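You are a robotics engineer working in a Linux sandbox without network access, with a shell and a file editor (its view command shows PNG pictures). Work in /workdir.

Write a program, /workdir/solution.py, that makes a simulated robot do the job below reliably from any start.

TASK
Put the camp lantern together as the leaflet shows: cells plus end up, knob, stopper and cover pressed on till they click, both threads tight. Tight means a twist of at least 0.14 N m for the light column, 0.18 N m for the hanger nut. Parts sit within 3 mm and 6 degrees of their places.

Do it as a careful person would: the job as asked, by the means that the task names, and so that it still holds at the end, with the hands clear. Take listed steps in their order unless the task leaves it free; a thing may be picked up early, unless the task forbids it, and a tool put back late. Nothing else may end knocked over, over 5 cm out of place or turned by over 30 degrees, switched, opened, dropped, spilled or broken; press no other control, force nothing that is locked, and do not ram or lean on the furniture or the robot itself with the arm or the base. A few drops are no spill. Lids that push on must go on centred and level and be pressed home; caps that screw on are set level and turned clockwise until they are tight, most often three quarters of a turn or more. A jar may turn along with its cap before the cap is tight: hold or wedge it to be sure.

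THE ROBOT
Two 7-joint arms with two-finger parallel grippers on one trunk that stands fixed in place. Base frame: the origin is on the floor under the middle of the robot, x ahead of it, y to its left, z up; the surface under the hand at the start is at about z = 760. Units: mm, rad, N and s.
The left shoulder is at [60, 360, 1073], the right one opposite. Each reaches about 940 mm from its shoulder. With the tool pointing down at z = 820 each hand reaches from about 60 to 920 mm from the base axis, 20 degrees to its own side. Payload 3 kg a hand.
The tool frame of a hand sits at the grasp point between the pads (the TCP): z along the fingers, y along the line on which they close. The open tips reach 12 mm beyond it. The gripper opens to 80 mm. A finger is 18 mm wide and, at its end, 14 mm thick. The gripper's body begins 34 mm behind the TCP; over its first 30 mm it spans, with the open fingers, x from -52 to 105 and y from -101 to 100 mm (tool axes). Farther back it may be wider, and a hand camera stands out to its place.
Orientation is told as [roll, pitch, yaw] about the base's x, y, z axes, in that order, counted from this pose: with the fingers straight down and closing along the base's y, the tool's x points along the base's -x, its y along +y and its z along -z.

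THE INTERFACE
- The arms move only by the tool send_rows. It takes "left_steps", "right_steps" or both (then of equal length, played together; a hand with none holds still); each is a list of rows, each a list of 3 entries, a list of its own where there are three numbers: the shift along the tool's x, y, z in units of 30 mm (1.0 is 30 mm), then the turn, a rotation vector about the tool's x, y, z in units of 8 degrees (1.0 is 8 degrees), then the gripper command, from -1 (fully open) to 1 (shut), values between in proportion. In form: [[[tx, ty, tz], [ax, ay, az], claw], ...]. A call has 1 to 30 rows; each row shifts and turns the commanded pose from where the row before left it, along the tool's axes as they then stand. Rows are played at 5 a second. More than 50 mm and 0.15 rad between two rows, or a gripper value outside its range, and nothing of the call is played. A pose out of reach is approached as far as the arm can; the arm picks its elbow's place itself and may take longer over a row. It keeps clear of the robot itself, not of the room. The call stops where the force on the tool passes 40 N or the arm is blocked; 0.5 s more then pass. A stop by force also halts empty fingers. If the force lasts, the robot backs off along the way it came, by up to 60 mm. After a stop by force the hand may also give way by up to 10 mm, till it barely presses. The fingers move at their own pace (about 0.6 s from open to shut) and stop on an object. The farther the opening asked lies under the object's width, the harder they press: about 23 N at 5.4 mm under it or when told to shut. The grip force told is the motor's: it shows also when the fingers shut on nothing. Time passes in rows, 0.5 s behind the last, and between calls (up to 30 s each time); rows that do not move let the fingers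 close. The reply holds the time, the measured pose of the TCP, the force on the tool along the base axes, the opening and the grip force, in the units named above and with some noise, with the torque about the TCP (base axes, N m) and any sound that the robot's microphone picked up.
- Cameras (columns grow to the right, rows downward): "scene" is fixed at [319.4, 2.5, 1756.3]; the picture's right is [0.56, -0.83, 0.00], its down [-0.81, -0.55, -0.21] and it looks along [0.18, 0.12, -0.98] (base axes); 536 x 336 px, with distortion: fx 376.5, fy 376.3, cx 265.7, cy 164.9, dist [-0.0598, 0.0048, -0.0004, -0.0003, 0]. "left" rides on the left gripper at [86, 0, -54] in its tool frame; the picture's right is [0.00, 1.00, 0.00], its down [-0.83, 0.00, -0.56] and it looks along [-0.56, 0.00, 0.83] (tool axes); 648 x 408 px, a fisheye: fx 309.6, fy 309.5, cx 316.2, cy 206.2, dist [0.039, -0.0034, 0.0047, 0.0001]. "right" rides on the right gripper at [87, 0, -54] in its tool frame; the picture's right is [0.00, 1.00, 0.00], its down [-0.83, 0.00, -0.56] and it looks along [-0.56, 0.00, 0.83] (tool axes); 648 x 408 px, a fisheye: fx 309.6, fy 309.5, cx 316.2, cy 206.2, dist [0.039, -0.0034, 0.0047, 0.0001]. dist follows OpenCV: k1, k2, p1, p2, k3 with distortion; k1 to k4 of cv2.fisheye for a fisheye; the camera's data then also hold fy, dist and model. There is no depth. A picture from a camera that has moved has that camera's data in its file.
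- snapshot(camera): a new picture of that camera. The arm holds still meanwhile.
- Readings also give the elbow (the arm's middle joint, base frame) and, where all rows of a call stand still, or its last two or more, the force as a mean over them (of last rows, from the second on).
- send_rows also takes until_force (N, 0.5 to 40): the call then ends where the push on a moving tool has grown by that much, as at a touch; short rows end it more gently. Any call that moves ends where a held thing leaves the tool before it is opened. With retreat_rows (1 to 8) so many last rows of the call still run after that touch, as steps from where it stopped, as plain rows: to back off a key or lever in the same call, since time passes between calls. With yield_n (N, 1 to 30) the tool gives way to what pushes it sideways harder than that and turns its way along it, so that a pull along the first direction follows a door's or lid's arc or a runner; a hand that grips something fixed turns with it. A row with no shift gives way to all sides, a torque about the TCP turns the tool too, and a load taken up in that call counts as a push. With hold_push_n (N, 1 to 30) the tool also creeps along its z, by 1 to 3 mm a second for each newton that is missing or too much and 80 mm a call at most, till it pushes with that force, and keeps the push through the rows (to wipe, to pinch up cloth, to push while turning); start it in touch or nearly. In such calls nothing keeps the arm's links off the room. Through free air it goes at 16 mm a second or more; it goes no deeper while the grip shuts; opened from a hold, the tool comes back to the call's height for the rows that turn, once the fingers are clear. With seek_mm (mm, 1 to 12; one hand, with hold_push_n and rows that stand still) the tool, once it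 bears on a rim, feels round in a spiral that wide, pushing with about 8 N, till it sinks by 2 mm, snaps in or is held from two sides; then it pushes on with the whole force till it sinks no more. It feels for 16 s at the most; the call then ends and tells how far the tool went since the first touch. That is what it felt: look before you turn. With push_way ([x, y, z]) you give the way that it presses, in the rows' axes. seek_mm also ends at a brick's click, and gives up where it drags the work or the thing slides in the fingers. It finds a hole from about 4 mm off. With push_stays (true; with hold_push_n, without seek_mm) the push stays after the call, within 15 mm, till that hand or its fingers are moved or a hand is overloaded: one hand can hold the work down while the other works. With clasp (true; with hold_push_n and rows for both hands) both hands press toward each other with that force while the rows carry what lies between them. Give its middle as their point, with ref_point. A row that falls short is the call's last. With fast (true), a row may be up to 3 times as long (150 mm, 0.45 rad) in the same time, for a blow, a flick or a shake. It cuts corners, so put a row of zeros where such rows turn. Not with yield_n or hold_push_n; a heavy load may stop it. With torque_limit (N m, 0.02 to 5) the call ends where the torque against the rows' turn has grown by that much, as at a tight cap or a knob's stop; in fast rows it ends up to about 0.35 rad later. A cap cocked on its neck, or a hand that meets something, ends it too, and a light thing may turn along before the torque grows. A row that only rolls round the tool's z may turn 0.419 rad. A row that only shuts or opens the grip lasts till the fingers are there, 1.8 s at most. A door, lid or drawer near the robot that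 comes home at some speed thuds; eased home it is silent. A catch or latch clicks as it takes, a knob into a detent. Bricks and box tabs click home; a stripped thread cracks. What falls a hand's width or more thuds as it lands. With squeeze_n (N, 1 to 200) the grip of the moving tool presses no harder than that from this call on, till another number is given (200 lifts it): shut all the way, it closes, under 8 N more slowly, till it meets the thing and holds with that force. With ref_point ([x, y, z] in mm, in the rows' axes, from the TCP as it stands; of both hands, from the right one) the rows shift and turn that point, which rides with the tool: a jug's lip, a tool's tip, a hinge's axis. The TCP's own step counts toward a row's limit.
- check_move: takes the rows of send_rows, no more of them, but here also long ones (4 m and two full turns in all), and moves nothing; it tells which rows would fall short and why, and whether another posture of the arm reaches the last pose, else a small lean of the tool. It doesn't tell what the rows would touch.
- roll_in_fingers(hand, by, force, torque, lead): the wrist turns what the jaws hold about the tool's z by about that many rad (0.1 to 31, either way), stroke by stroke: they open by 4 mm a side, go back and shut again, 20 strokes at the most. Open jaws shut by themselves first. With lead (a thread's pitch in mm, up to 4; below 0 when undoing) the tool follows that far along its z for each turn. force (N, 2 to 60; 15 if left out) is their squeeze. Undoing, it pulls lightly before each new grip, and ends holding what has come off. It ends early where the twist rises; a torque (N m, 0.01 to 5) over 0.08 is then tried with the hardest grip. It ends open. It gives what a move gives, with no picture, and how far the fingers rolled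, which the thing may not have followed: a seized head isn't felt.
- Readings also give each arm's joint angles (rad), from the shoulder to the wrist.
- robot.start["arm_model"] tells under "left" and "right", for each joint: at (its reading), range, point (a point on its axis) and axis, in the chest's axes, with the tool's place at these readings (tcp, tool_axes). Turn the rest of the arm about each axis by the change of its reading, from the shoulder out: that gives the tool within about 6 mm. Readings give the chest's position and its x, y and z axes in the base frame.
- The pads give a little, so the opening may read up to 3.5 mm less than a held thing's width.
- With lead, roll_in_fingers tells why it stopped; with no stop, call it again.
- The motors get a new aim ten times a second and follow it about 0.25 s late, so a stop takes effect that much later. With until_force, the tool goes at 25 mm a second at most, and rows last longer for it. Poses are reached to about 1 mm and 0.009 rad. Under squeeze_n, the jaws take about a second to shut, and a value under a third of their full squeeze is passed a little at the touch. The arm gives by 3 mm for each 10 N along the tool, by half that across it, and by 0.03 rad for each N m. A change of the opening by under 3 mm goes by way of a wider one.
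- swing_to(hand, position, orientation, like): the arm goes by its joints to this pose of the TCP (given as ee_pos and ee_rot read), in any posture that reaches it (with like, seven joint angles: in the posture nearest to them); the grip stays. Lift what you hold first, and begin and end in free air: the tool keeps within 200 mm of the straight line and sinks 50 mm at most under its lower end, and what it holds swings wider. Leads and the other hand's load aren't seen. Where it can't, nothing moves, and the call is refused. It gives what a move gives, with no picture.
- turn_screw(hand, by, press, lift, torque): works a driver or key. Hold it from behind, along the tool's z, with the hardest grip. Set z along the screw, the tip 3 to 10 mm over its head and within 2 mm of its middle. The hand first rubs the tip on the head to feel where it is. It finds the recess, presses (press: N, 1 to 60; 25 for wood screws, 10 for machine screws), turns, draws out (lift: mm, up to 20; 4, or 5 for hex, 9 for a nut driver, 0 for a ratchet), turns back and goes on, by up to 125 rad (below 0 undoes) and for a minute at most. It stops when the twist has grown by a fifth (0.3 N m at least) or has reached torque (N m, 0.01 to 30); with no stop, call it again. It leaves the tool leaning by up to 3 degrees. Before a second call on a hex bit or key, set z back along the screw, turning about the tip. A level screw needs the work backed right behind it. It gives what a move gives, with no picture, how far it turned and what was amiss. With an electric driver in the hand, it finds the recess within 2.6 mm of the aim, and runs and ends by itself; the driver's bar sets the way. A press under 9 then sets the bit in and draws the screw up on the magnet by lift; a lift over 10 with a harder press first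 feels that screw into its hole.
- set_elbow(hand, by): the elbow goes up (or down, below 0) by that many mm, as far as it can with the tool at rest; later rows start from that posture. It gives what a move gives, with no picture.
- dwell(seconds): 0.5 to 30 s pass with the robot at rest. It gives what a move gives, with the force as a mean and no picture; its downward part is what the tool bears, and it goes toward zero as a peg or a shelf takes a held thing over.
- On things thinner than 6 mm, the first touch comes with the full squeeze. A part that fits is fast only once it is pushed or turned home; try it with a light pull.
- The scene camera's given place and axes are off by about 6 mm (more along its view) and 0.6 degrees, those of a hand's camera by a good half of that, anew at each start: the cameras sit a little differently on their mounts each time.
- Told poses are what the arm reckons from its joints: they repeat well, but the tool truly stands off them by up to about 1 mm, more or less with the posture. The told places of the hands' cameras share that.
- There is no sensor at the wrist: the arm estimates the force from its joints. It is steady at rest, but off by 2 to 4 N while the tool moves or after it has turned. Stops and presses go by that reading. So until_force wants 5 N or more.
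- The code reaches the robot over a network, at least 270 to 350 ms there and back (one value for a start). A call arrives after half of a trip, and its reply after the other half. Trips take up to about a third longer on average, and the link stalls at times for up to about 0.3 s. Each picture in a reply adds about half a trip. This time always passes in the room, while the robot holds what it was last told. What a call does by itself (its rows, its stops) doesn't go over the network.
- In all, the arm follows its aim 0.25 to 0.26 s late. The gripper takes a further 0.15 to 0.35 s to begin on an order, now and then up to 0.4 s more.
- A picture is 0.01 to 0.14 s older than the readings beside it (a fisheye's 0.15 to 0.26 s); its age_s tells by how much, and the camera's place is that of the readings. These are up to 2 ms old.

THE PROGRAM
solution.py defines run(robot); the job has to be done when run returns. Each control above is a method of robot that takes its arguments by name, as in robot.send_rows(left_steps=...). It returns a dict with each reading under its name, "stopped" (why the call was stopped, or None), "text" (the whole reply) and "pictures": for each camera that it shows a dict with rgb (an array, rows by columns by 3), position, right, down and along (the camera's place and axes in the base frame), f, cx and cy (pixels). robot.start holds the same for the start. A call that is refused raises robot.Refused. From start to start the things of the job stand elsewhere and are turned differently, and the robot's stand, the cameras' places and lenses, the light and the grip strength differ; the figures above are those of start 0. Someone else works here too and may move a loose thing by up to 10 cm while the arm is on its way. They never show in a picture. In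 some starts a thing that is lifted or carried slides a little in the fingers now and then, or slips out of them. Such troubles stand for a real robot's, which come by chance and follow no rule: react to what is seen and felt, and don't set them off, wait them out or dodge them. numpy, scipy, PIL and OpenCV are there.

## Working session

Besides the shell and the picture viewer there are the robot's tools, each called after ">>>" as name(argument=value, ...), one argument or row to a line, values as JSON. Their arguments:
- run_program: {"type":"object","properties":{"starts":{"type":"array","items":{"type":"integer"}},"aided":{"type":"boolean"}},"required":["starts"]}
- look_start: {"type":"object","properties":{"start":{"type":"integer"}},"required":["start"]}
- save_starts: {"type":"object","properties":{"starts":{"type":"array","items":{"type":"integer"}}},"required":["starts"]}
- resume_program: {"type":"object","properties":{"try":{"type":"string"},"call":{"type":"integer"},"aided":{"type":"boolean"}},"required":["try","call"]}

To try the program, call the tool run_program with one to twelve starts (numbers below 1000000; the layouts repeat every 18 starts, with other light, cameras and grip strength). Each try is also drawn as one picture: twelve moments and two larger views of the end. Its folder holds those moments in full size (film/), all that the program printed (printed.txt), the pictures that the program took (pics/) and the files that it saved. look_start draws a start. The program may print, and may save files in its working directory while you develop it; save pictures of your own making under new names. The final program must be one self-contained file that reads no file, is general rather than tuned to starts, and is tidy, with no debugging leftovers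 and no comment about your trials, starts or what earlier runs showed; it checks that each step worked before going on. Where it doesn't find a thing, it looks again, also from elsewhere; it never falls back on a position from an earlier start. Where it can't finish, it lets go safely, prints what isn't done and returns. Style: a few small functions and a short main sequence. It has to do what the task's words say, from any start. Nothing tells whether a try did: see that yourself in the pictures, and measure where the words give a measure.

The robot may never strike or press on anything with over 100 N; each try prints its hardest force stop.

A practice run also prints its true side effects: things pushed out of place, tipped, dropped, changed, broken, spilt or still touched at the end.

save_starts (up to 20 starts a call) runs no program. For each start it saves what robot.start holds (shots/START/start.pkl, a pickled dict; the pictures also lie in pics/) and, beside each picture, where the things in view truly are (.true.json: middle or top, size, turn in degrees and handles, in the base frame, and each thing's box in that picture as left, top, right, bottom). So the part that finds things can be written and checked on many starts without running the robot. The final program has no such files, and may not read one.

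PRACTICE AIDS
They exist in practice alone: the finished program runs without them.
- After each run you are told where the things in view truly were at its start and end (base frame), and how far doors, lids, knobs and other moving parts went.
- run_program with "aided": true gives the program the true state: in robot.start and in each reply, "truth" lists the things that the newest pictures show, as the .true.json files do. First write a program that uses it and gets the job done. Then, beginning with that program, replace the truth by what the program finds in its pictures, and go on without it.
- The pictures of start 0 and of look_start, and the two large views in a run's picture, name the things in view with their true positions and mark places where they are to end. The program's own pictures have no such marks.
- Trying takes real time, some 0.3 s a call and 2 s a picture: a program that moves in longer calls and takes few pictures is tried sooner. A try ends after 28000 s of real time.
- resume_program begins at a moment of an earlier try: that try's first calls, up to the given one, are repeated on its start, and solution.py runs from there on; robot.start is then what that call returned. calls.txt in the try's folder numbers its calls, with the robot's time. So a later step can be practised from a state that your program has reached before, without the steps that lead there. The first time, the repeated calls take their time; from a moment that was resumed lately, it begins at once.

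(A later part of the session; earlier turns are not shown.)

```bash
cd /workdir && cat src/c_view.py && cat dev.py && cat lib0.py && cat mont.py
```

```text
# ---------------------------------------------------------------- pictures and model fitting

class View:
    """A hand camera's picture. `mount` corrects the told pose of the camera; `screens` are
    pairs of solids and their pose, the things in the hand's own way."""

    def __init__(self, picture, mount, screens):
        self.rgb = picture["rgb"].astype(np.float32)
        axes = np.transpose([picture["right"], picture["down"], picture["along"]])
        self.told = shift(*picture["position"]) @ turn(*Rotation.from_matrix(axes).as_rotvec(degrees=True))
        self.focal, self.centre = np.array([picture["f"], picture["fy"]]), np.array([picture["cx"], picture["cy"]])
        self.lens = np.r_[picture["dist"][3::-1], 1.0]
        self.mount, self.screens = mount, screens

    @property
    def pose(self):
        return self.told @ self.mount

    def pixels(self, local):
        """Where points given in the camera's own frame show."""
        radius = np.hypot(local[..., 0], local[..., 1]) + 1e-9
        angle = np.arctan2(radius, local[..., 2])
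        return local[..., :2] * (angle * np.polyval(self.lens, angle ** 2) / radius)[..., None] * self.focal + self.centre

    def project(self, points):
        return self.pixels(apply(inv(self.pose), points))

    def inside(self, pixels, border=4):
        within = (pixels > border) & (pixels < np.array(self.rgb.shape[1::-1]) - border)
        return within.all(-1) & (norm((pixels - self.centre) / self.focal, axis=-1) < 1.05)

    def shows(self, points, screens=()):
        seen = self.inside(self.project(points))
        for solids, pose in (*self.screens, *screens):
            back = inv(pose)
            seen[seen] = ~screened(solids, apply(back, place_of(self.pose)), apply(back, points[seen]), 1.0)
        return seen


def sample(image, pixels):
    """An image's values at a 2-D array of pixel positions."""
    return cv2.remap(image, pixels.astype(np.float32), None, cv2.INTER_LINEAR, borderMode=cv2.BORDER_REPLICATE)


# Edge points of a model, their pixels, the normals there and the edge strength along these.
Marks = namedtuple("Marks", "view points pixels normals offsets strength")
Fit = namedtuple("Fit", "pose support count")


def mark_edges(view, shape, pose, reach, screens=()):
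    """Read the picture across each visible edge of a shape, up to `reach` pixels to either side."""
    points, ways = edges(shape, apply(inv(pose), place_of(view.pose)))
    pixels = view.project(apply(pose, points))
    runs = view.project(apply(pose, points + 0.1 * ways)) - pixels
    seen = view.shows(apply(pose, points), screens) & (norm(runs, axis=1) > 0.02)
    points, pixels, runs = points[seen], pixels[seen], unit(runs[seen])
    normals = runs[:, ::-1] * [1, -1]
    offsets = np.arange(-np.ceil(reach) - 1, np.ceil(reach) + 1.1, 0.5)
    if not seen.any():
        return Marks(view, points, pixels, normals, offsets[1:-1], np.zeros((0, len(offsets) - 2)))
    lines = pixels[:, None] + normals[:, None] * offsets[:, None]
    colours = sum(sample(view.rgb, lines + side * runs[:, None]) for side in (-1, 0, 1)) / 3
    slopes = ndimage.gaussian_filter1d(colours[:, 2:] - colours[:, :-2], 1.0, axis=1)
    return Marks(view, points, pixels, normals, offsets[1:-1], norm(slopes, axis=2))


def nearest_edges(marks, reach):
    """Offset and weight of the likeliest edge along each normal."""
    g = marks.strength
    peaks = (g[:, 1:-1] >= g[:, 2:]) & (g[:, 1:-1] > g[:, :-2])
    appeal = peaks * np.sqrt(g[:, 1:-1]) * np.exp(-0.5 * (marks.offsets[1:-1] / (0.7 * reach)) ** 2)
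    rows, best = np.arange(len(g)), appeal.argmax(1) + 1
    before, top, after = g[rows, best - 1], g[rows, best], g[rows, best + 1]
    offset = marks.offsets[best] + np.clip(0.25 * (before - after) / np.minimum(before - 2 * top + after, -1e-6), -1, 1)
    return offset, peaks.any(1) * top ** 2 / (top ** 2 + 7.0 ** 2)


def drift(marks, pose, axes):
    """How far each mark moves along its normal for a small step of the shape in these axes."""
    steps = [axes @ nudge(0.05 * step) @ inv(axes) @ pose for step in np.eye(6)]
    moved = marks.view.project(np.array([apply(step, marks.points) for step in steps]))
    return ((moved - marks.pixels) * marks.normals).sum(-1).T / 0.05


def search(shape, pose, views, axes, steps, screens=()):
    """Of the given small steps, take the one that lays the shape's edges best on those seen."""
    score, count = np.zeros(len(steps)), 0
    for view in views:
        scale = view.focal[0] / norm(place_of(view.pose) - place_of(axes))
        marks = mark_edges(view, shape, pose, 1.6 * scale * np.abs(steps[:, :3]).max() + 8, screens)
        gain = marks.strength / (marks.strength + 12)
        gain = ndimage.maximum_filter1d(gain, 3, axis=1) - ndimage.uniform_filter1d(gain, 25, axis=1)
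        index = np.rint(2 * (drift(marks, pose, axes) @ steps.T - marks.offsets[0])).astype(int)
        score += np.take_along_axis(gain, index.clip(0, gain.shape[1] - 1), 1).sum(0)
        count += len(gain)
    return axes @ nudge(steps[score.argmax()]) @ inv(axes) @ pose, score.max() / max(count, 1)


def grid(*spans, pitch=1.0):
    """All steps within these spans of the six degrees of freedom."""
    return np.array(list(product(*(np.arange(-(s // pitch), s // pitch + 1) * pitch for s in spans))))


def refine(shape, pose, views, axes, spread, screens=(), expected=None):
    """Fit the pose to the edges nearby. `spread` tells, in `axes`, how far it may differ from the expected."""
    expected = pose if expected is None else expected
    stiffness = np.diag(1 / np.square(spread, dtype=float))
    for reach in (4, 3, 2, 2):
        marks = [mark_edges(view, shape, pose, reach, screens) for view in views]
        slope = np.vstack([drift(m, pose, axes) for m in marks])
        offset, weight = np.hstack([nearest_edges(m, reach) for m in marks])
        away, step = step_of(inv(axes) @ pose @ inv(expected) @ axes), np.zeros(6)
        for _ in range(5):
            trust = 0.5 * weight / (1 + ((offset - slope @ step) / (0.3 * reach)) ** 2)
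            step = np.linalg.solve(slope.T * trust @ slope + stiffness, slope.T * trust @ offset - stiffness @ away)
        pose = axes @ nudge(step) @ inv(axes) @ pose
    return Fit(pose, np.sum(weight * (np.abs(offset - slope @ step) < 1.2)) / max(len(weight), 1), len(weight))


def fit_mount(shape, pose, views):
    """Adjust the mount that these views of one thing share, along with the thing's pose."""
    mount, stiffness = views[0].mount, np.diag(1 / np.square([4, 4, 4, 0.5, 0.5, 0.5] + [1e3] * 6))
    for reach in (6, 4, 3, 2, 2):
        marks = [mark_edges(view, shape, pose, reach) for view in views]
        slope = np.vstack([np.c_[-drift(m, pose, m.view.pose), drift(m, pose, pose)] for m in marks])
        offset, weight = np.hstack([nearest_edges(m, reach) for m in marks])
        away, step = np.r_[step_of(mount), np.zeros(6)], np.zeros(12)
        for _ in range(6):
            trust = 0.2 * weight / (1 + ((offset - slope @ step) / (0.3 * reach)) ** 2)
            step = np.linalg.solve(slope.T * trust @ slope + stiffness, slope.T * trust @ offset - stiffness @ away)
        mount[:] = mount @ nudge(step[:6])
        pose = pose @ nudge(step[6:])
    return Fit(pose, np.sum(weight * (np.abs(offset - slope @ step) < 1.2)) / max(len(weight), 1), len(weight))


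import pickle,sys
from lantern import *
import lantern as L
from mont import mont
np.set_printoptions(suppress=True,precision=2,linewidth=200)
def tool_of(d,h):
    T=shift(*d[h+'_ee_pos']);T[:3,:3]=Rotation.from_euler('xyz',d[h+'_ee_rot']).as_matrix()@FINGERS_DOWN[:3,:3];return T
def load(f,mount=None):
    d=pickle.load(open(f,'rb'));h,p=list(d['pictures'].items())[0]
    v=View(p,np.eye(4) if mount is None else mount,[(gripper(d[h+'_width']),tool_of(d,h))]);v.d=d;v.tool=tool_of(d,h);return v
def overlay(v,items,zoom=3,size=200,gamma=.75,centre=None):
    ms=[mark_edges(v,s,T,2) for s,T in items]
    c=np.vstack([m.pixels for m in ms]) if centre is None else np.array([centre])
    c=(c.min(0)+c.max(0))/2 if len(c) else v.centre
    o=c-size/2
    im=cv2.warpAffine(v.rgb,np.array([[zoom,0,-o[0]*zoom],[0,zoom,-o[1]*zoom]],float),(int(size*zoom),int(size*zoom)),flags=cv2.INTER_CUBIC)
    im=np.ascontiguousarray((255*(im.clip(0,255)/255)**gamma).astype(np.uint8)[...,::-1])
    for m in ms:
        if not len(m.points): continue
        off,w=nearest_edges(m,2)
        for p,a,b in zip(m.pixels,off,w):
            cv2.circle(im,tuple(np.rint((p-o)*zoom).astype(int)),1,(0,255,0) if abs(a)<.7 and b>.4 else (0,0,255),-1)
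    return im
def pp(T): return f'{np.round(T[:3,3],1)} yaw {bearing(T[:2,0]):.1f} lean {lean_of(T):.1f}'
def tune(name,shape,pose,views,dims):
    """dims: list of (label, fn(shape,delta)->shape); prints best delta"""
    out=[]
    for lab,fn in dims:
        ds=np.arange(-3,3.01,.25);sc=[]
        for d in ds:
            s=0
            for v in views:
                m=mark_edges(v,fn(shape,d),pose,1)
                if len(m.points):
                    g=m.strength[:,len(m.offsets)//2];s+=(g/(g+25)).sum()/len(g)
            sc.append(s)
        sc=np.array(sc);out.append('%s %+.2f (%.3f)'%(lab,ds[sc.argmax()],(sc.max()-np.median(sc))/len(views)))
    print('  ',name,'; '.join(out))
def ed(*mods):
    def fn(shape,d):
        S=[list(shape.solids),list(shape.rims)]
        for grp,i,fields in mods:
            s=S[grp][i];S[grp][i]=s._replace(**{f:getattr(s,f)+d for f in fields.split()})
        return Shape(tuple(S[0]),tuple(S[1]))
    return fn
from scipy.spatial import cKDTree
def fitdims(make,p0,sets,free_mount=False,prior=2.0,iters=6):
    """sets: list of [pose, views, spread]; make(**p)->Shape"""
    p=dict(p0);keys=list(p)
    for it in range(iters):
        S=make(**p);rows=[];n=len(keys)+6*len(sets);reach=3 if it<2 else 2
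        for k,(T,vs,sp) in enumerate(sets):
            for v in vs:
                m=mark_edges(v,S,T,reach)
                if not len(m.points): continue
                J=np.zeros((len(m.points),n));J[:,len(keys)+6*k:len(keys)+6*k+6]=drift(m,T,T);eye=apply(inv(T),place_of(v.pose))
                for j,key in enumerate(keys):
                    q=dict(p);q[key]+=.05;P,W=edges(make(**q),eye);d,i=cKDTree(np.c_[P,abs(W)*3]).query(np.c_[m.points,abs(edges(S,eye)[1][cKDTree(edges(S,eye)[0]).query(m.points)[1]])*3])
                    J[:,j]=np.where(d<.12,((v.project(apply(T,P[i]))-m.pixels)*m.normals).sum(1)/.05,0)
                rows.append((J,*nearest_edges(m,reach)))
        J=np.vstack([r[0] for r in rows]);o=np.hstack([r[1] for r in rows]);w=np.hstack([r[2] for r in rows])
        K=np.diag(1/np.square([prior]*len(keys)+[x for s in sets for x in s[2]]));st=np.zeros(n)
        away=np.r_[[p[k]-p0[k] for k in keys],np.zeros(n-len(keys))]
        for _ in range(6):
            t=.5*w/(1+((o-J@st)/.5)**2);A=J.T*t@J+K;st=np.linalg.solve(A,J.T*t@o-K@away)
        for j,key in enumerate(keys): p[key]+=st[j]
        for k,s in enumerate(sets): s[0]=s[0]@nudge(st[len(keys)+6*k:][:6])
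    sd=np.sqrt(np.diag(np.linalg.inv(A)))
    print('  ',' '.join(f'{k}={p[k]:.2f}({sd[j]:.1f})' for j,k in enumerate(keys)),'| med res %.2f'%np.median(abs(o-J@st)[w>.5]),[pp(s[0]) for s in sets][:2])
    return make(**p)
import numpy as np, cv2, pickle
from scipy.spatial.transform import Rotation as Rot
R0=np.diag([-1.,1,-1])
def rpy2R(r): return Rot.from_euler('xyz',r).as_matrix()@R0
def R2rpy(R): return Rot.from_matrix(R@R0).as_euler('xyz')
def ori(yaw=0,pitch=0,roll=0): return rpy2R(np.radians([roll,pitch,yaw]))
class Bot:
    def __init__(s,robot):
        s.cmd={}; s.r=robot; s.last=robot.start; s.grip={'left':-1,'right':-1}; s.n=0
        for h in s.grip:
            if s.last[h+'_width']<78: s.grip[h]= 1 if s.last[h+'_finger_force']>2 else 1-s.last[h+'_width']/40
    def pose(s,h): return np.array(s.last[h+'_ee_pos']),rpy2R(s.last[h+'_ee_rot'])
    def rows(s,p0,R0_,p1,R1,g,step=40,turn=0.14):
        rv=Rot.from_matrix(R0_.T@R1).as_rotvec()
        n=int(max(1,np.ceil(np.linalg.norm(p1-p0)/step),np.ceil(np.linalg.norm(rv)/turn)))
        out=[];R=R0_
        for i in range(n):
            out.append([list(map(float,R.T@(p1-p0)/n/30)),list(map(float,rv/n/np.radians(8))),float(g)])
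            R=R@Rot.from_rotvec(rv/n).as_matrix()
        return out
    def send(s,h,rows,**k):
        for i in range(0,len(rows),30):
            s.last=s.r.send_rows(**{h+'_steps':rows[i:i+30]},**k)
            if s.last['stopped']: print('STOP',s.last['stopped']); s.cmd[h]=s.pose(h); break
        return s.last
    def move(s,h,p,R=None,g=None,step=40,turn=0.14,**k):
        p0,Ra=s.cmd.get(h) or s.pose(h)
        s.cmd[h]=(np.array(p,float),Ra if R is None else R)
        if g is not None: s.grip[h]=g
        r=s.send(h,s.rows(p0,Ra,np.array(p,float),Ra if R is None else R,s.grip[h],step,turn),**k)
        return r
    def width(s,h,w,**k):
        s.grip[h]=1-w/40
        return s.send(h,[[[0,0,0],[0,0,0],s.grip[h]]],**k)
    def snap(s,c,name=None):
        r=s.r.snapshot(camera=c); p=r['pictures'][c]
        if name: pickle.dump({**s.last,**r},open(name+'.pkl','wb')); cv2.imwrite(name+'.png',p['rgb'][...,::-1])
        return p
    def view(s,h,target,dist,R):
        along=R@np.array([-0.5624,0,0.8268]); cam=np.array(target)-along*dist
        return s.move(h,cam-R@np.array([86.5,0,-54]),R)
    def show(s,h,tag=''):
        l=s.last
        print(tag,'t',l['time'],np.round(l[h+'_ee_pos'],1),np.round(np.degrees(l[h+'_ee_rot']),2),'F',l[h+'_ft_force'],'T',l[h+'_ft_torque'],'w',l[h+'_width'],'gf',l[h+'_finger_force'],l['stopped'], [x for x in l['text'].split('\n') if ('sound' in x or 'heard' in x or 'click' in x)])
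import cv2,numpy as np,sys
def mont(files,out,cols=2,scale=1.0,flip=True,crop=None,gamma=1.0,label=True):
    ims=[]
    for f in files:
        a=cv2.imread(f) if isinstance(f,str) else f
        if flip: a=a[::-1,::-1]
        if crop: a=a[crop[1]:crop[3],crop[0]:crop[2]]
        a=cv2.resize(np.ascontiguousarray(a),None,fx=scale,fy=scale,interpolation=cv2.INTER_CUBIC if scale>=1 else cv2.INTER_AREA)
        if gamma!=1: a=(255*(a/255.)**gamma).astype(np.uint8)
        if label and isinstance(f,str): cv2.putText(a,'/'.join(f.split('/')[-2:])[-28:],(4,14),0,0.45,(0,255,255),1)
        ims.append(a)
    H=max(i.shape[0] for i in ims);W=max(i.shape[1] for i in ims)
    ims=[cv2.copyMakeBorder(i,0,H-i.shape[0],0,W-i.shape[1],0) for i in ims]
    while len(ims)%cols: ims.append(np.zeros_like(ims[0]))
    cv2.imwrite(out,np.vstack([np.hstack(ims[i:i+cols]) for i in range(0,len(ims),cols)]))
if __name__=='__main__':
    mont(sys.argv[4:],sys.argv[1],int(sys.argv[2]),float(sys.argv[3]))
```

```bash
cd /workdir && cat survey.txt | head -150; ls runs runs/* | head -120; cat solution.py; cat vis0.py
```

```text
--- 0
[554.0, 295.2, 1023.2] [600.2, -189.4, 1089.7] [ 319.4    2.5 1756.3] [-0.2, -0.1, 1073.0] 16
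   battery cover  [439.0, 353.0, 802.0] [92.0, 92.0, 72.0] 149.0 0 [766.0, 838.0] 
   dimmer knob    [310.0, -158.0, 768.0] [20.0, 20.0, 16.0] -175.0 0 [760.0, 776.0] 
   frosted globe  [329.0, -90.0, 803.0] [57.0, 57.0, 74.0] -124.0 0 [766.0, 840.0] 
   guard rod      [592.0, -147.0, 808.0] [10.0, 10.0, 85.0] -90.0 0 [766.0, 851.0] 
   guard rod      [592.0, -109.0, 808.0] [10.0, 10.0, 85.0] -90.0 0 [766.0, 851.0] 
   guard rod      [592.0, -71.0, 808.0] [10.0, 10.0, 85.0] -90.0 0 [766.0, 851.0] 
   guard rod      [592.0, -33.0, 808.0] [10.0, 10.0, 85.0] -90.0 0 [766.0, 851.0] 
   hanger nut     [377.0, 80.0, 783.0] [28.0, 28.0, 34.0] -66.0 0 [766.0, 800.0] 
   lantern base   [544.0, 52.0, 785.0] [92.0, 124.0, 38.0] 82.0 0 [766.0, 804.0] 
   lantern roof   [446.0, -85.0, 778.0] [92.0, 92.0, 25.0] 85.0 0 [766.0, 791.0] 
   light column   [432.0, 53.0, 813.0] [26.0, 26.0, 94.0] -177.0 0 [766.0, 860.0] 
   port stopper   [387.0, 134.0, 776.0] [20.0, 14.0, 21.0] -153.0 0 [766.0, 787.0] 
   purple cell    [552.0, 357.0, 799.0] [18.0, 18.0, 66.0] 157.0 0 [766.0, 831.0] 
   purple cell    [591.0, 382.0, 799.0] [18.0, 18.0, 66.0] 165.0 0 [766.0, 831.0] 
   purple cell    [592.0, 271.0, 799.0] [18.0, 18.0, 66.0] -90.0 0 [766.0, 831.0] 
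   purple cell    [608.0, 153.0, 799.0] [18.0, 18.0, 66.0] 41.0 0 [766.0, 831.0] 
--- 1
[640.9, 276.2, 1094.0] [495.0, -164.7, 1070.1] [ 314.7  -81.3 1726.9] [-0.1, -0.1, 1073.0] 16
   battery cover  [578.0, 377.0, 802.0] [92.0, 92.0, 72.0] 42.0 0 [766.0, 838.0] 
   dimmer knob    [538.0, -201.0, 774.0] [20.0, 20.0, 16.0] -105.0 0 [766.0, 782.0] 
   frosted globe  [603.0, 209.0, 803.0] [57.0, 57.0, 74.0] -120.0 0 [766.0, 840.0] 
   guard rod      [692.0, -147.0, 808.0] [10.0, 10.0, 85.0] -90.0 0 [766.0, 851.0] 
   guard rod      [692.0, -109.0, 808.0] [10.0, 10.0, 85.0] -90.0 0 [766.0, 851.0] 
   guard rod      [692.0, -71.0, 808.0] [10.0, 10.0, 85.0] -90.0 0 [766.0, 851.0] 
   guard rod      [692.0, -33.0, 808.0] [10.0, 10.0, 85.0] -90.0 0 [766.0, 851.0] 
   hanger nut     [452.0, 65.0, 783.0] [28.0, 28.0, 34.0] 12.0 0 [766.0, 800.0] 
   lantern base   [691.0, 59.0, 785.0] [92.0, 124.0, 38.0] 117.0 0 [766.0, 804.0] 
   lantern roof   [543.0, 89.0, 778.0] [92.0, 92.0, 25.0] -69.0 0 [766.0, 791.0] 
   light column   [405.0, 119.0, 807.0] [26.0, 26.0, 94.0] 42.0 0 [760.0, 854.0] 
   port stopper   [458.0, -37.0, 776.0] [20.0, 14.0, 21.0] 62.0 0 [766.0, 787.0] 
   purple cell    [692.0, 271.0, 799.0] [18.0, 18.0, 66.0] -90.0 0 [766.0, 831.0] 
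   purple cell    [692.0, 309.0, 799.0] [18.0, 18.0, 66.0] -90.0 0 [766.0, 831.0] 
   purple cell    [692.0, 347.0, 799.0] [18.0, 18.0, 66.0] -90.0 0 [766.0, 831.0] 
   purple cell    [760.0, 161.0, 793.0] [18.0, 18.0, 66.0] -78.0 0 [760.0, 825.0] 
--- 2
[604.7, 164.8, 1089.3] [496.6, -340.0, 1053.1] [ 442.3 -223.2 1741.3] [0.0, 0.0, 1072.9] 16
   battery cover  [672.0, 229.0, 802.0] [92.0, 92.0, 72.0] 92.0 0 [766.0, 838.0] 
   dimmer knob    [723.0, -216.0, 774.0] [20.0, 20.0, 16.0] -46.0 0 [766.0, 782.0] 
   frosted globe  [551.0, -45.0, 803.0] [57.0, 57.0, 74.0] -4.0 0 [766.0, 840.0] 
   guard rod      [792.0, -297.0, 808.0] [10.0, 10.0, 85.0] -90.0 0 [766.0, 851.0] 
   guard rod      [792.0, -259.0, 808.0] [10.0, 10.0, 85.0] -90.0 0 [766.0, 851.0] 
   guard rod      [792.0, -221.0, 808.0] [10.0, 10.0, 85.0] -90.0 0 [766.0, 851.0] 
   guard rod      [792.0, -183.0, 808.0] [10.0, 10.0, 85.0] -90.0 0 [766.0, 851.0] 
   hanger nut     [553.0, -245.0, 783.0] [28.0, 28.0, 34.0] 178.0 0 [766.0, 800.0] 
   lantern base   [775.0, -32.0, 785.0] [92.0, 124.0, 38.0] 88.0 0 [766.0, 804.0] 
   lantern roof   [675.0, -307.0, 778.0] [92.0, 92.0, 25.0] 99.0 0 [766.0, 791.0] 
   light column   [686.0, 101.0, 813.0] [26.0, 26.0, 94.0] 22.0 0 [766.0, 860.0] 
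   port stopper   [543.0, -119.0, 776.0] [20.0, 14.0, 21.0] -107.0 0 [766.0, 787.0] 
   purple cell    [734.0, -133.0, 799.0] [18.0, 18.0, 66.0] -5.0 0 [766.0, 831.0] 
   purple cell    [772.0, 234.0, 799.0] [18.0, 18.0, 66.0] 72.0 0 [766.0, 831.0] 
   purple cell    [792.0, 121.0, 799.0] [18.0, 18.0, 66.0] -90.0 0 [766.0, 831.0] 
   purple cell    [792.0, 159.0, 799.0] [18.0, 18.0, 66.0] -90.0 0 [766.0, 831.0] 
--- 3
[615.9, 292.5, 1023.2] [655.0, -220.4, 1019.8] [ 210.7 -674.4 1070.7] [0.0, -0.0, 1072.8] 16
   battery cover  [500.0, 357.0, 802.0] [92.0, 92.0, 72.0] 93.0 0 [766.0, 838.0] 
   dimmer knob    [397.0, -122.0, 774.0] [20.0, 20.0, 16.0] 2.0 0 [766.0, 782.0] 
   frosted globe  [364.0, 54.0, 802.0] [57.0, 57.0, 74.0] -156.0 12 [758.0, 846.0] 
   guard rod      [642.0, -147.0, 808.0] [10.0, 10.0, 85.0] -90.0 0 [766.0, 851.0] 
   guard rod      [642.0, -109.0, 808.0] [10.0, 10.0, 85.0] -90.0 0 [766.0, 851.0] 
   guard rod      [642.0, -71.0, 808.0] [10.0, 10.0, 85.0] -90.0 0 [766.0, 851.0] 
   guard rod      [642.0, -33.0, 808.0] [10.0, 10.0, 85.0] -90.0 0 [766.0, 851.0] 
   hanger nut     [561.0, -78.0, 783.0] [28.0, 28.0, 34.0] 166.0 0 [766.0, 800.0] 
   lantern base   [601.0, 95.0, 785.0] [92.0, 124.0, 38.0] 8.0 0 [766.0, 804.0] 
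   lantern roof   [508.0, -219.0, 778.0] [92.0, 92.0, 25.0] -90.0 0 [766.0, 791.0] 
   light column   [463.0, -16.0, 813.0] [26.0, 26.0, 94.0] -110.0 0 [766.0, 860.0] 
   port stopper   [544.0, -2.0, 776.0] [20.0, 14.0, 21.0] -78.0 0 [766.0, 787.0] 
   purple cell    [642.0, 309.0, 799.0] [18.0, 18.0, 66.0] -90.0 0 [766.0, 831.0] 
   purple cell    [642.0, 347.0, 799.0] [18.0, 18.0, 66.0] -90.0 0 [766.0, 831.0] 
   purple cell    [686.0, 234.0, 799.0] [18.0, 18.0, 66.0] 135.0 0 [766.0, 831.0] 
   purple cell    [727.0, 102.0, 778.0] [18.0, 18.0, 66.0] 113.0 74 [756.0, 799.0] 
--- 4
[616.0, 230.5, 1029.2] [608.9, -252.0, 1032.9] [  57.7  130.3 2079. ] [0.1, -0.2, 1073.0] 16
   battery cover  [506.0, 415.0, 802.0] [92.0, 92.0, 72.0] -140.0 0 [766.0, 838.0] 
   dimmer knob    [461.0, 191.0, 774.0] [20.0, 20.0, 16.0] -149.0 0 [766.0, 782.0] 
   frosted globe  [446.0, 276.0, 803.0] [57.0, 57.0, 74.0] -163.0 0 [766.0, 840.0] 
   guard rod      [685.0, -106.0, 808.0] [10.0, 10.0, 85.0] -92.0 0 [766.0, 851.0] 
   guard rod      [686.0, -68.0, 808.0] [10.0, 10.0, 85.0] -92.0 0 [766.0, 851.0] 
   guard rod      [687.0, -30.0, 808.0] [10.0, 10.0, 85.0] -92.0 0 [766.0, 851.0] 
   guard rod      [689.0, 8.0, 808.0] [10.0, 10.0, 85.0] -92.0 0 [766.0, 851.0] 
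   hanger nut     [527.0, -156.0, 783.0] [28.0, 28.0, 34.0] -76.0 0 [766.0, 800.0] 
   lantern base   [695.0, 100.0, 785.0] [92.0, 124.0, 38.0] 85.0 0 [766.0, 804.0] 
   lantern roof   [611.0, -99.0, 778.0] [92.0, 92.0, 25.0] 174.0 0 [766.0, 791.0] 
   light column   [536.0, 173.0, 813.0] [26.0, 26.0, 94.0] -60.0 0 [766.0, 860.0] 
   port stopper   [435.0, -45.0, 776.0] [20.0, 14.0, 21.0] -52.0 0 [766.0, 787.0] 
   purple cell    [697.0, 273.0, 799.0] [18.0, 18.0, 66.0] -92.0 0 [766.0, 831.0] 
   purple cell    [699.0, 311.0, 799.0] [18.0, 18.0, 66.0] -92.0 0 [766.0, 831.0] 
   purple cell    [700.0, 349.0, 799.0] [18.0, 18.0, 66.0] -92.0 0 [766.0, 831.0] 
   purple cell    [701.0, 387.0, 799.0] [18.0, 18.0, 66.0] -92.0 0 [766.0, 831.0] 
--- 5
[504.4, 137.5, 1093.1] [500.3, -352.9, 1086.5] [ 469.7 -212.3 1753.6] [0.0, 0.0, 1073.0] 16
   battery cover  [620.0, 271.0, 802.0] [92.0, 92.0, 72.0] 70.0 0 [766.0, 838.0] 
   dimmer knob    [721.0, -218.0, 774.0] [20.0, 20.0, 16.0] -72.0 0 [766.0, 782.0] 
   frosted globe  [509.0, -155.0, 801.0] [57.0, 57.0, 74.0] 49.0 10 [758.0, 845.0] 
   guard rod      [792.0, -247.0, 808.0] [10.0, 10.0, 85.0] -90.0 0 [766.0, 851.0] 
   guard rod      [792.0, -209.0, 808.0] [10.0, 10.0, 85.0] -90.0 0 [766.0, 851.0] 
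   guard rod      [792.0, -171.0, 808.0] [10.0, 10.0, 85.0] -90.0 0 [766.0, 851.0] 
   guard rod      [792.0, -133.0, 808.0] [10.0, 10.0, 85.0] -90.0 0 [766.0, 851.0] 
   hanger nut     [707.0, -290.0, 783.0] [28.0, 28.0, 34.0] -76.0 0 [766.0, 800.0] 
   lantern base   [787.0, -38.0, 785.0] [92.0, 124.0, 38.0] 159.0 0 [766.0, 804.0] 
   lantern roof   [585.0, -289.0, 778.0] [92.0, 92.0, 25.0] -15.0 0 [766.0, 791.0] 
   light column   [578.0, -60.0, 813.0] [26.0, 26.0, 94.0] -56.0 0 [766.0, 860.0] 
   port stopper   [681.0, -135.0, 776.0] [20.0, 14.0, 21.0] 98.0 0 [766.0, 787.0] 
   purple cell    [792.0, 133.0, 799.0] [18.0, 18.0, 66.0] -90.0 0 [766.0, 831.0] 
   purple cell    [792.0, 171.0, 799.0] [18.0, 18.0, 66.0] -90.0 0 [766.0, 831.0] 
   purple cell    [792.0, 209.0, 799.0] [18.0, 18.0, 66.0] -90.0 0 [766.0, 831.0] 
   purple cell    [792.0, 247.0, 799.0] [18.0, 18.0, 66.0] -90.0 0 [766.0, 831.0] 
--- 6
[498.2, 295.9, 1055.7] [651.2, -243.6, 1051.9] [ 377.7 -134.9 1741. ] [-0.2, -0.1, 1073.0] 16
   battery cover  [519.0, 431.0, 802.0] [92.0, 92.0, 72.0] -138.0 0 [766.0, 838.0] 
   dimmer knob    [552.0, 92.0, 774.0] [20.0, 20.0, 16.0] -88.0 0 [766.0, 782.0] 
   frosted globe  [414.0, 240.0, 802.0] [57.0, 57.0, 74.0] 153.0 11 [758.0, 846.0] 
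   guard rod      [702.0, 15.0, 808.0] [10.0, 10.0, 85.0] -88.0 0 [766.0, 851.0] 
   guard rod      [703.0, -23.0, 808.0] [10.0, 10.0, 85.0] -88.0 0 [766.0, 851.0] 
   guard rod      [705.0, -61.0, 808.0] [10.0, 10.0, 85.0] -88.0 0 [766.0, 851.0] 
   guard rod      [706.0, -99.0, 808.0] [10.0, 10.0, 85.0] -88.0 0 [766.0, 851.0] 
   hanger nut     [446.0, 42.0, 783.0] [28.0, 28.0, 34.0] -131.0 0 [766.0, 800.0] 
   lantern base   [681.0, 101.0, 785.0] [92.0, 124.0, 38.0] 73.0 0 [766.0, 804.0] 
   lantern roof   [560.0, -129.0, 778.0] [92.0, 92.0, 25.0] 125.0 0 [766.0, 791.0] 
   light column   [415.0, 98.0, 807.0] [26.0, 26.0, 94.0] 153.0 0 [760.0, 854.0] 
   port stopper   [616.0, -20.0, 776.0] [20.0, 14.0, 21.0] -137.0 0 [766.0, 787.0] 
   purple cell    [688.0, 395.0, 799.0] [18.0, 18.0, 66.0] -88.0 0 [766.0, 831.0] 
   purple cell    [690.0, 357.0, 799.0] [18.0, 18.0, 66.0] -88.0 0 [766.0, 831.0] 
   purple cell    [691.0, 319.0, 799.0] [18.0, 18.0, 66.0] -88.0 0 [766.0, 831.0] 
   purple cell    [712.0, 239.0, 799.0] [18.0, 18.0, 66.0] -73.0 0 [766.0, 831.0] 
--- 7
[484.5, 303.0, 1080.7] [598.4, -144.4, 1053.1] [ 350.2  108.8 1789.8] [0.0, 0.0, 1073.0] 16
   battery cover  [471.0, 467.0, 802.0] [92.0, 92.0, 72.0] 114.0 0 [766.0, 838.0] 
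   dimmer knob    [398.0, 85.0, 774.0] [20.0, 20.0, 16.0] -141.0 0 [766.0, 782.0] 
   frosted globe  [489.0, 50.0, 803.0] [57.0, 57.0, 74.0] -76.0 0 [766.0, 840.0] 
   guard rod      [642.0, -97.0, 808.0] [10.0, 10.0, 85.0] -90.0 0 [766.0, 851.0] 
   guard rod      [642.0, -59.0, 808.0] [10.0, 10.0, 85.0] -90.0 0 [766.0, 851.0] 
   guard rod      [642.0, -21.0, 808.0] [10.0, 10.0, 85.0] -90.0 0 [766.0, 851.0] 
   guard rod      [642.0, 17.0, 808.0] [10.0, 10.0, 85.0] -90.0 0 [766.0, 851.0] 
   hanger nut     [477.0, 176.0, 783.0] [28.0, 28.0, 34.0] -121.0 0 [766.0, 800.0] 
   lantern base   [601.0, 124.0, 785.0] [92.0, 124.0, 38.0] -172.0 0 [766.0, 804.0] 
   lantern roof   [495.0, -80.0, 778.0] [92.0, 92.0, 25.0] 134.0 0 [766.0, 791.0] 
   light column   [555.0, 259.0, 813.0] [26.0, 26.0, 94.0] 25.0 0 [766.0, 860.0] 
   port stopper   [347.0, 184.0, 770.0] [20.0, 14.0, 21.0] 160.0 90 [760.0, 780.0] 
   purple cell    [623.0, 223.0, 799.0] [18.0, 18.0, 66.0] -150.0 0 [766.0, 831.0] 
   purple cell    [642.0, 321.0, 799.0] [18.0, 18.0, 66.0] -90.0 0 [766.0, 831.0] 
   purple cell    [642.0, 359.0, 799.0] [18.0, 18.0, 66.0] -90.0 0 [766.0, 831.0] 
   purple cell    [642.0, 397.0, 799.0] [18.0, 18.0, 66.0] -90.0 0 [766.0, 831.0] 
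--- 8
[602.2, 217.6, 1052.6] [455.6, -248.9, 1094.4] [ 232.4  -11.5 1716.1] [-0.0, 0.1, 1073.0] 16
   battery cover  [430.0, 288.0, 802.0] [92.0, 92.0, 72.0] 127.0 0 [766.0, 838.0] 
   dimmer knob    [335.0, -81.0, 774.0] [20.0, 20.0, 16.0] 172.0 0 [766.0, 782.0] 
   frosted globe  [522.0, 152.0, 803.0] [57.0, 57.0, 74.0] -38.0 0 [766.0, 840.0] 
   guard rod      [592.0, -197.0, 808.0] [10.0, 10.0, 85.0] -90.0 0 [766.0, 851.0] 
runs:
002_start1
003_start0
004_start0
005_start0
006_start4
007_start0
008_start16

runs/002_start1:
pics

runs/003_start0:
calls.txt
film
film.png
leaf0.pkl
leaf0.png
pics
printed.txt
solution.py

runs/004_start0:
calls.txt
film
film.png
leaf0.pkl
leaf0.png
leaf1.pkl
leaf1.png
leaf2.pkl
leaf2.png
leaf3.pkl
leaf3.png
leaf4.pkl
leaf4.png
leaf5.pkl
leaf5.png
leaf6.pkl
leaf6.png
pics
printed.txt
solution.py

runs/005_start0:
base0.pkl
base0.png
base1.pkl
base1.png
base2.pkl
base2.png
base3.pkl
base3.png
base4.pkl
base4.png
calls.txt
cell0.pkl
cell0.png
cell1.pkl
cell1.png
cell2.pkl
cell2.png
col0.pkl
col0.png
col1.pkl
col1.png
col2.pkl
col2.png
cover0.pkl
cover0.png
cover1.pkl
cover1.png
cover2.pkl
cover2.png
cover3.pkl
cover3.png
film
film.png
globe0.pkl
globe0.png
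globe1.pkl
globe1.png
globe2.pkl
globe2.png
pics
printed.txt
rod0.pkl
rod0.png
rod1.pkl
rod1.png
rod2.pkl
rod2.png
roof0.pkl
roof0.png
roof1.pkl
roof1.png
roof2.pkl
roof2.png
solution.py

runs/006_start4:
calls.txt
film
film.png
hand-180.pkl
hand-180.png
hand-45.pkl
hand-45.png
hand-90.pkl
hand-90.png
hand0.pkl
hand0.png
hand90.pkl
hand90.png
handbelow.pkl
handbelow.png
handbelow2.pkl
handbelow2.png
handshut.pkl
handshut.png
import sys; sys.path.insert(0,'/workdir')
from lib0 import *
np.set_printoptions(suppress=True,precision=2,linewidth=200)
def run(robot):
    b=Bot(robot);h='right'
    def base(tag):
        t=[t for t in robot.snapshot(camera='scene')['truth'] if t['name']=='lantern base'];print(tag,t)
    b.move('left',[400,400,1080],ori())
    c=np.array([652,0,804.])
    base('start')
    b.move(h,c+[0,0,120],ori(90),g=1-40/40); b.move(h,c+[0,0,16]); b.show(h)
    r=b.send(h,[[[0,0,0],[0,0,0],0]]*8,hold_push_n=10); print(r['text']);b.cmd[h]=b.pose(h)
    for k in range(3):
        r=b.send(h,b.rows(np.zeros(3),ori(90),np.array([0,12.,0]),ori(90),0,step=3),hold_push_n=10); b.show(h,'drag');base('drag')
    b.cmd[h]=b.pose(h)
    r=b.send(h,b.rows(np.zeros(3),ori(90),np.zeros(3),ori(70),0,turn=.04),hold_push_n=10); b.show(h,'turn');base('turn')
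    b.cmd[h]=b.pose(h)
    b.move(h,b.pose(h)[0]+[0,0,100])
    t=[t for t in robot.snapshot(camera='scene')['truth'] if t['name']=='lantern base'][0]
    y=t['yaw'];u=np.array([np.cos(np.radians(y)),np.sin(np.radians(y)),0]);v=np.array([-u[1],u[0],0])
    c=np.array(t['centre'])+v*16;c[2]=800
    b.move(h,c-v*0+u*62+[0,0,100],ori(y),g=1-30/40);b.move(h,c+u*62+[0,0,0],step=10)
    for k in range(6):
        b.move(h,c+u*(62-10*k-10),step=3);b.show(h,'push');base('push')
    b.move(h,b.pose(h)[0]+u*10);b.move(h,b.pose(h)[0]+[0,0,100])
import numpy as np, cv2, pickle
from collections import namedtuple
from scipy.spatial.transform import Rotation as Rot
np.set_printoptions(suppress=True,precision=2,linewidth=200)
def frame(p=(0,0,0),R=np.eye(3)):
    T=np.eye(4);T[:3,:3]=R;T[:3,3]=p;return T
def step(v): return frame(v[:3],Rot.from_rotvec(v[3:6]).as_matrix())
def apply(T,X): return np.asarray(X)@T[:3,:3].T+T[:3,3]
inv=np.linalg.inv
def rz(d): return Rot.from_euler('z',d,degrees=True).as_matrix()
class View:
    def __init__(s,pic,mount=np.eye(4)):
        s.pic=pic;s.rgb=pic['rgb'];s.img=pic['rgb'].astype(np.float32)
        R=np.array([pic['right'],pic['down'],pic['along']],float).T
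        s.told=frame(pic['position'],Rot.from_matrix(R).as_matrix());s.mount=mount
        s.f=np.array([pic['f'],pic['fy']]);s.c=np.array([pic['cx'],pic['cy']],float);s.k=pic['dist']
    @property
    def pose(s): return s.told@s.mount
    def lens(s,P):
        r=np.hypot(P[...,0],P[...,1])+1e-9;t=np.arctan2(r,P[...,2]);t2=t*t;k=s.k
        return P[...,:2]*(t*(1+t2*(k[0]+t2*(k[1]+t2*(k[2]+t2*k[3]))))/r)[...,None]*s.f+s.c
    def project(s,X): return s.lens(apply(inv(s.pose),X))
    def rays(s,uv):
        d=(np.asarray(uv,float)-s.c)/s.f;r=np.linalg.norm(d,axis=-1,keepdims=True)+1e-9;t=r.copy();k=s.k
        for _ in range(8): t2=t*t;t=r/(1+t2*(k[0]+t2*(k[1]+t2*(k[2]+t2*k[3]))))
        return np.concatenate([d/r*np.sin(t),np.cos(t)],-1)@s.pose[:3,:3].T
    def onplane(s,uv,z):
        d=s.rays(uv);p=s.pose[:3,3];return p+d*((z-p[2])/d[...,2:])
    def sample(s,uv,img=None):
        sh=uv.shape[:-1];m=uv.reshape(sh[0],-1,2).astype(np.float32)
        return cv2.remap(s.img if img is None else img,m,None,cv2.INTER_CUBIC,borderMode=cv2.BORDER_REPLICATE).reshape(*sh,-1)
def load(f,mount=np.eye(4)):
    d=pickle.load(open(f,'rb'));v=View(list(d['pictures'].values())[0],mount);v.d=d;return v
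def ortho(v,T,xr,yr,res=0.2):
    """picture of the plane z=0 of frame T"""
    x,y=np.meshgrid(np.arange(*xr,res),np.arange(*yr,res)[::-1])
    return np.clip(v.sample(v.project(apply(T,np.stack([x,y,0*x],-1)))),0,255).astype(np.uint8)
def ring(x,y,a,b,r,gap=2.):
    pts=[];nr=[]
    for q in range(4):
        ang=q*np.pi/2;c=np.array([[a-r,b-r],[r-a,b-r],[r-a,r-b],[a-r,r-b],[a-r,b-r]])
        n=max(1,int(np.ceil(r*np.pi/2/min(gap,r*.3+.2))))
        for t in ang+(np.arange(n)+.5)/n*np.pi/2:
            u=np.array([np.cos(t),np.sin(t)]);pts.append(c[q]+r*u);nr.append(u)
        L=np.linalg.norm(c[q+1]-c[q]);n=int(L/gap);u=np.array([np.cos(ang+np.pi/2),np.sin(ang+np.pi/2)])
        for t in (np.arange(n)+.5)/max(n,1): pts.append(c[q]+(c[q+1]-c[q])*t+r*u);nr.append(u)
    return np.array(pts)+[x,y],np.array(nr)
def find_edges(v,uv,n,L,tint=None):
    s=np.arange(-L-1,L+1.01,.5);t=n[:,::-1]*[1,-1]
    prof=sum(v.sample(uv[:,None]+n[:,None]*s[None,:,None]+t[:,None]*o) for o in(-1,0,1))/3
    g=(prof[:,2:]-prof[:,:-2]);s=s[1:-1]
    g=np.linalg.norm(g,axis=-1) if tint is None else -(g@np.array(tint,float))
    g=cv2.GaussianBlur(g.astype(np.float32),(5,1),1.)
    peak=(g[:,1:-1]>=g[:,2:])&(g[:,1:-1]>g[:,:-2])
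    sc=np.where(peak,g[:,1:-1],0)*np.exp(-.5*(s[1:-1]/(L*.8))**2)
    i=sc.argmax(1)+1;k=np.arange(len(i));a,b,c=g[k,i-1],g[k,i],g[k,i+1]
    off=s[i]+.25*(a-c)/np.minimum(a-2*b+c,-1e-6)
    return np.where(sc.max(1)>0,off,0),np.where(sc.max(1)>0,b,0)
```

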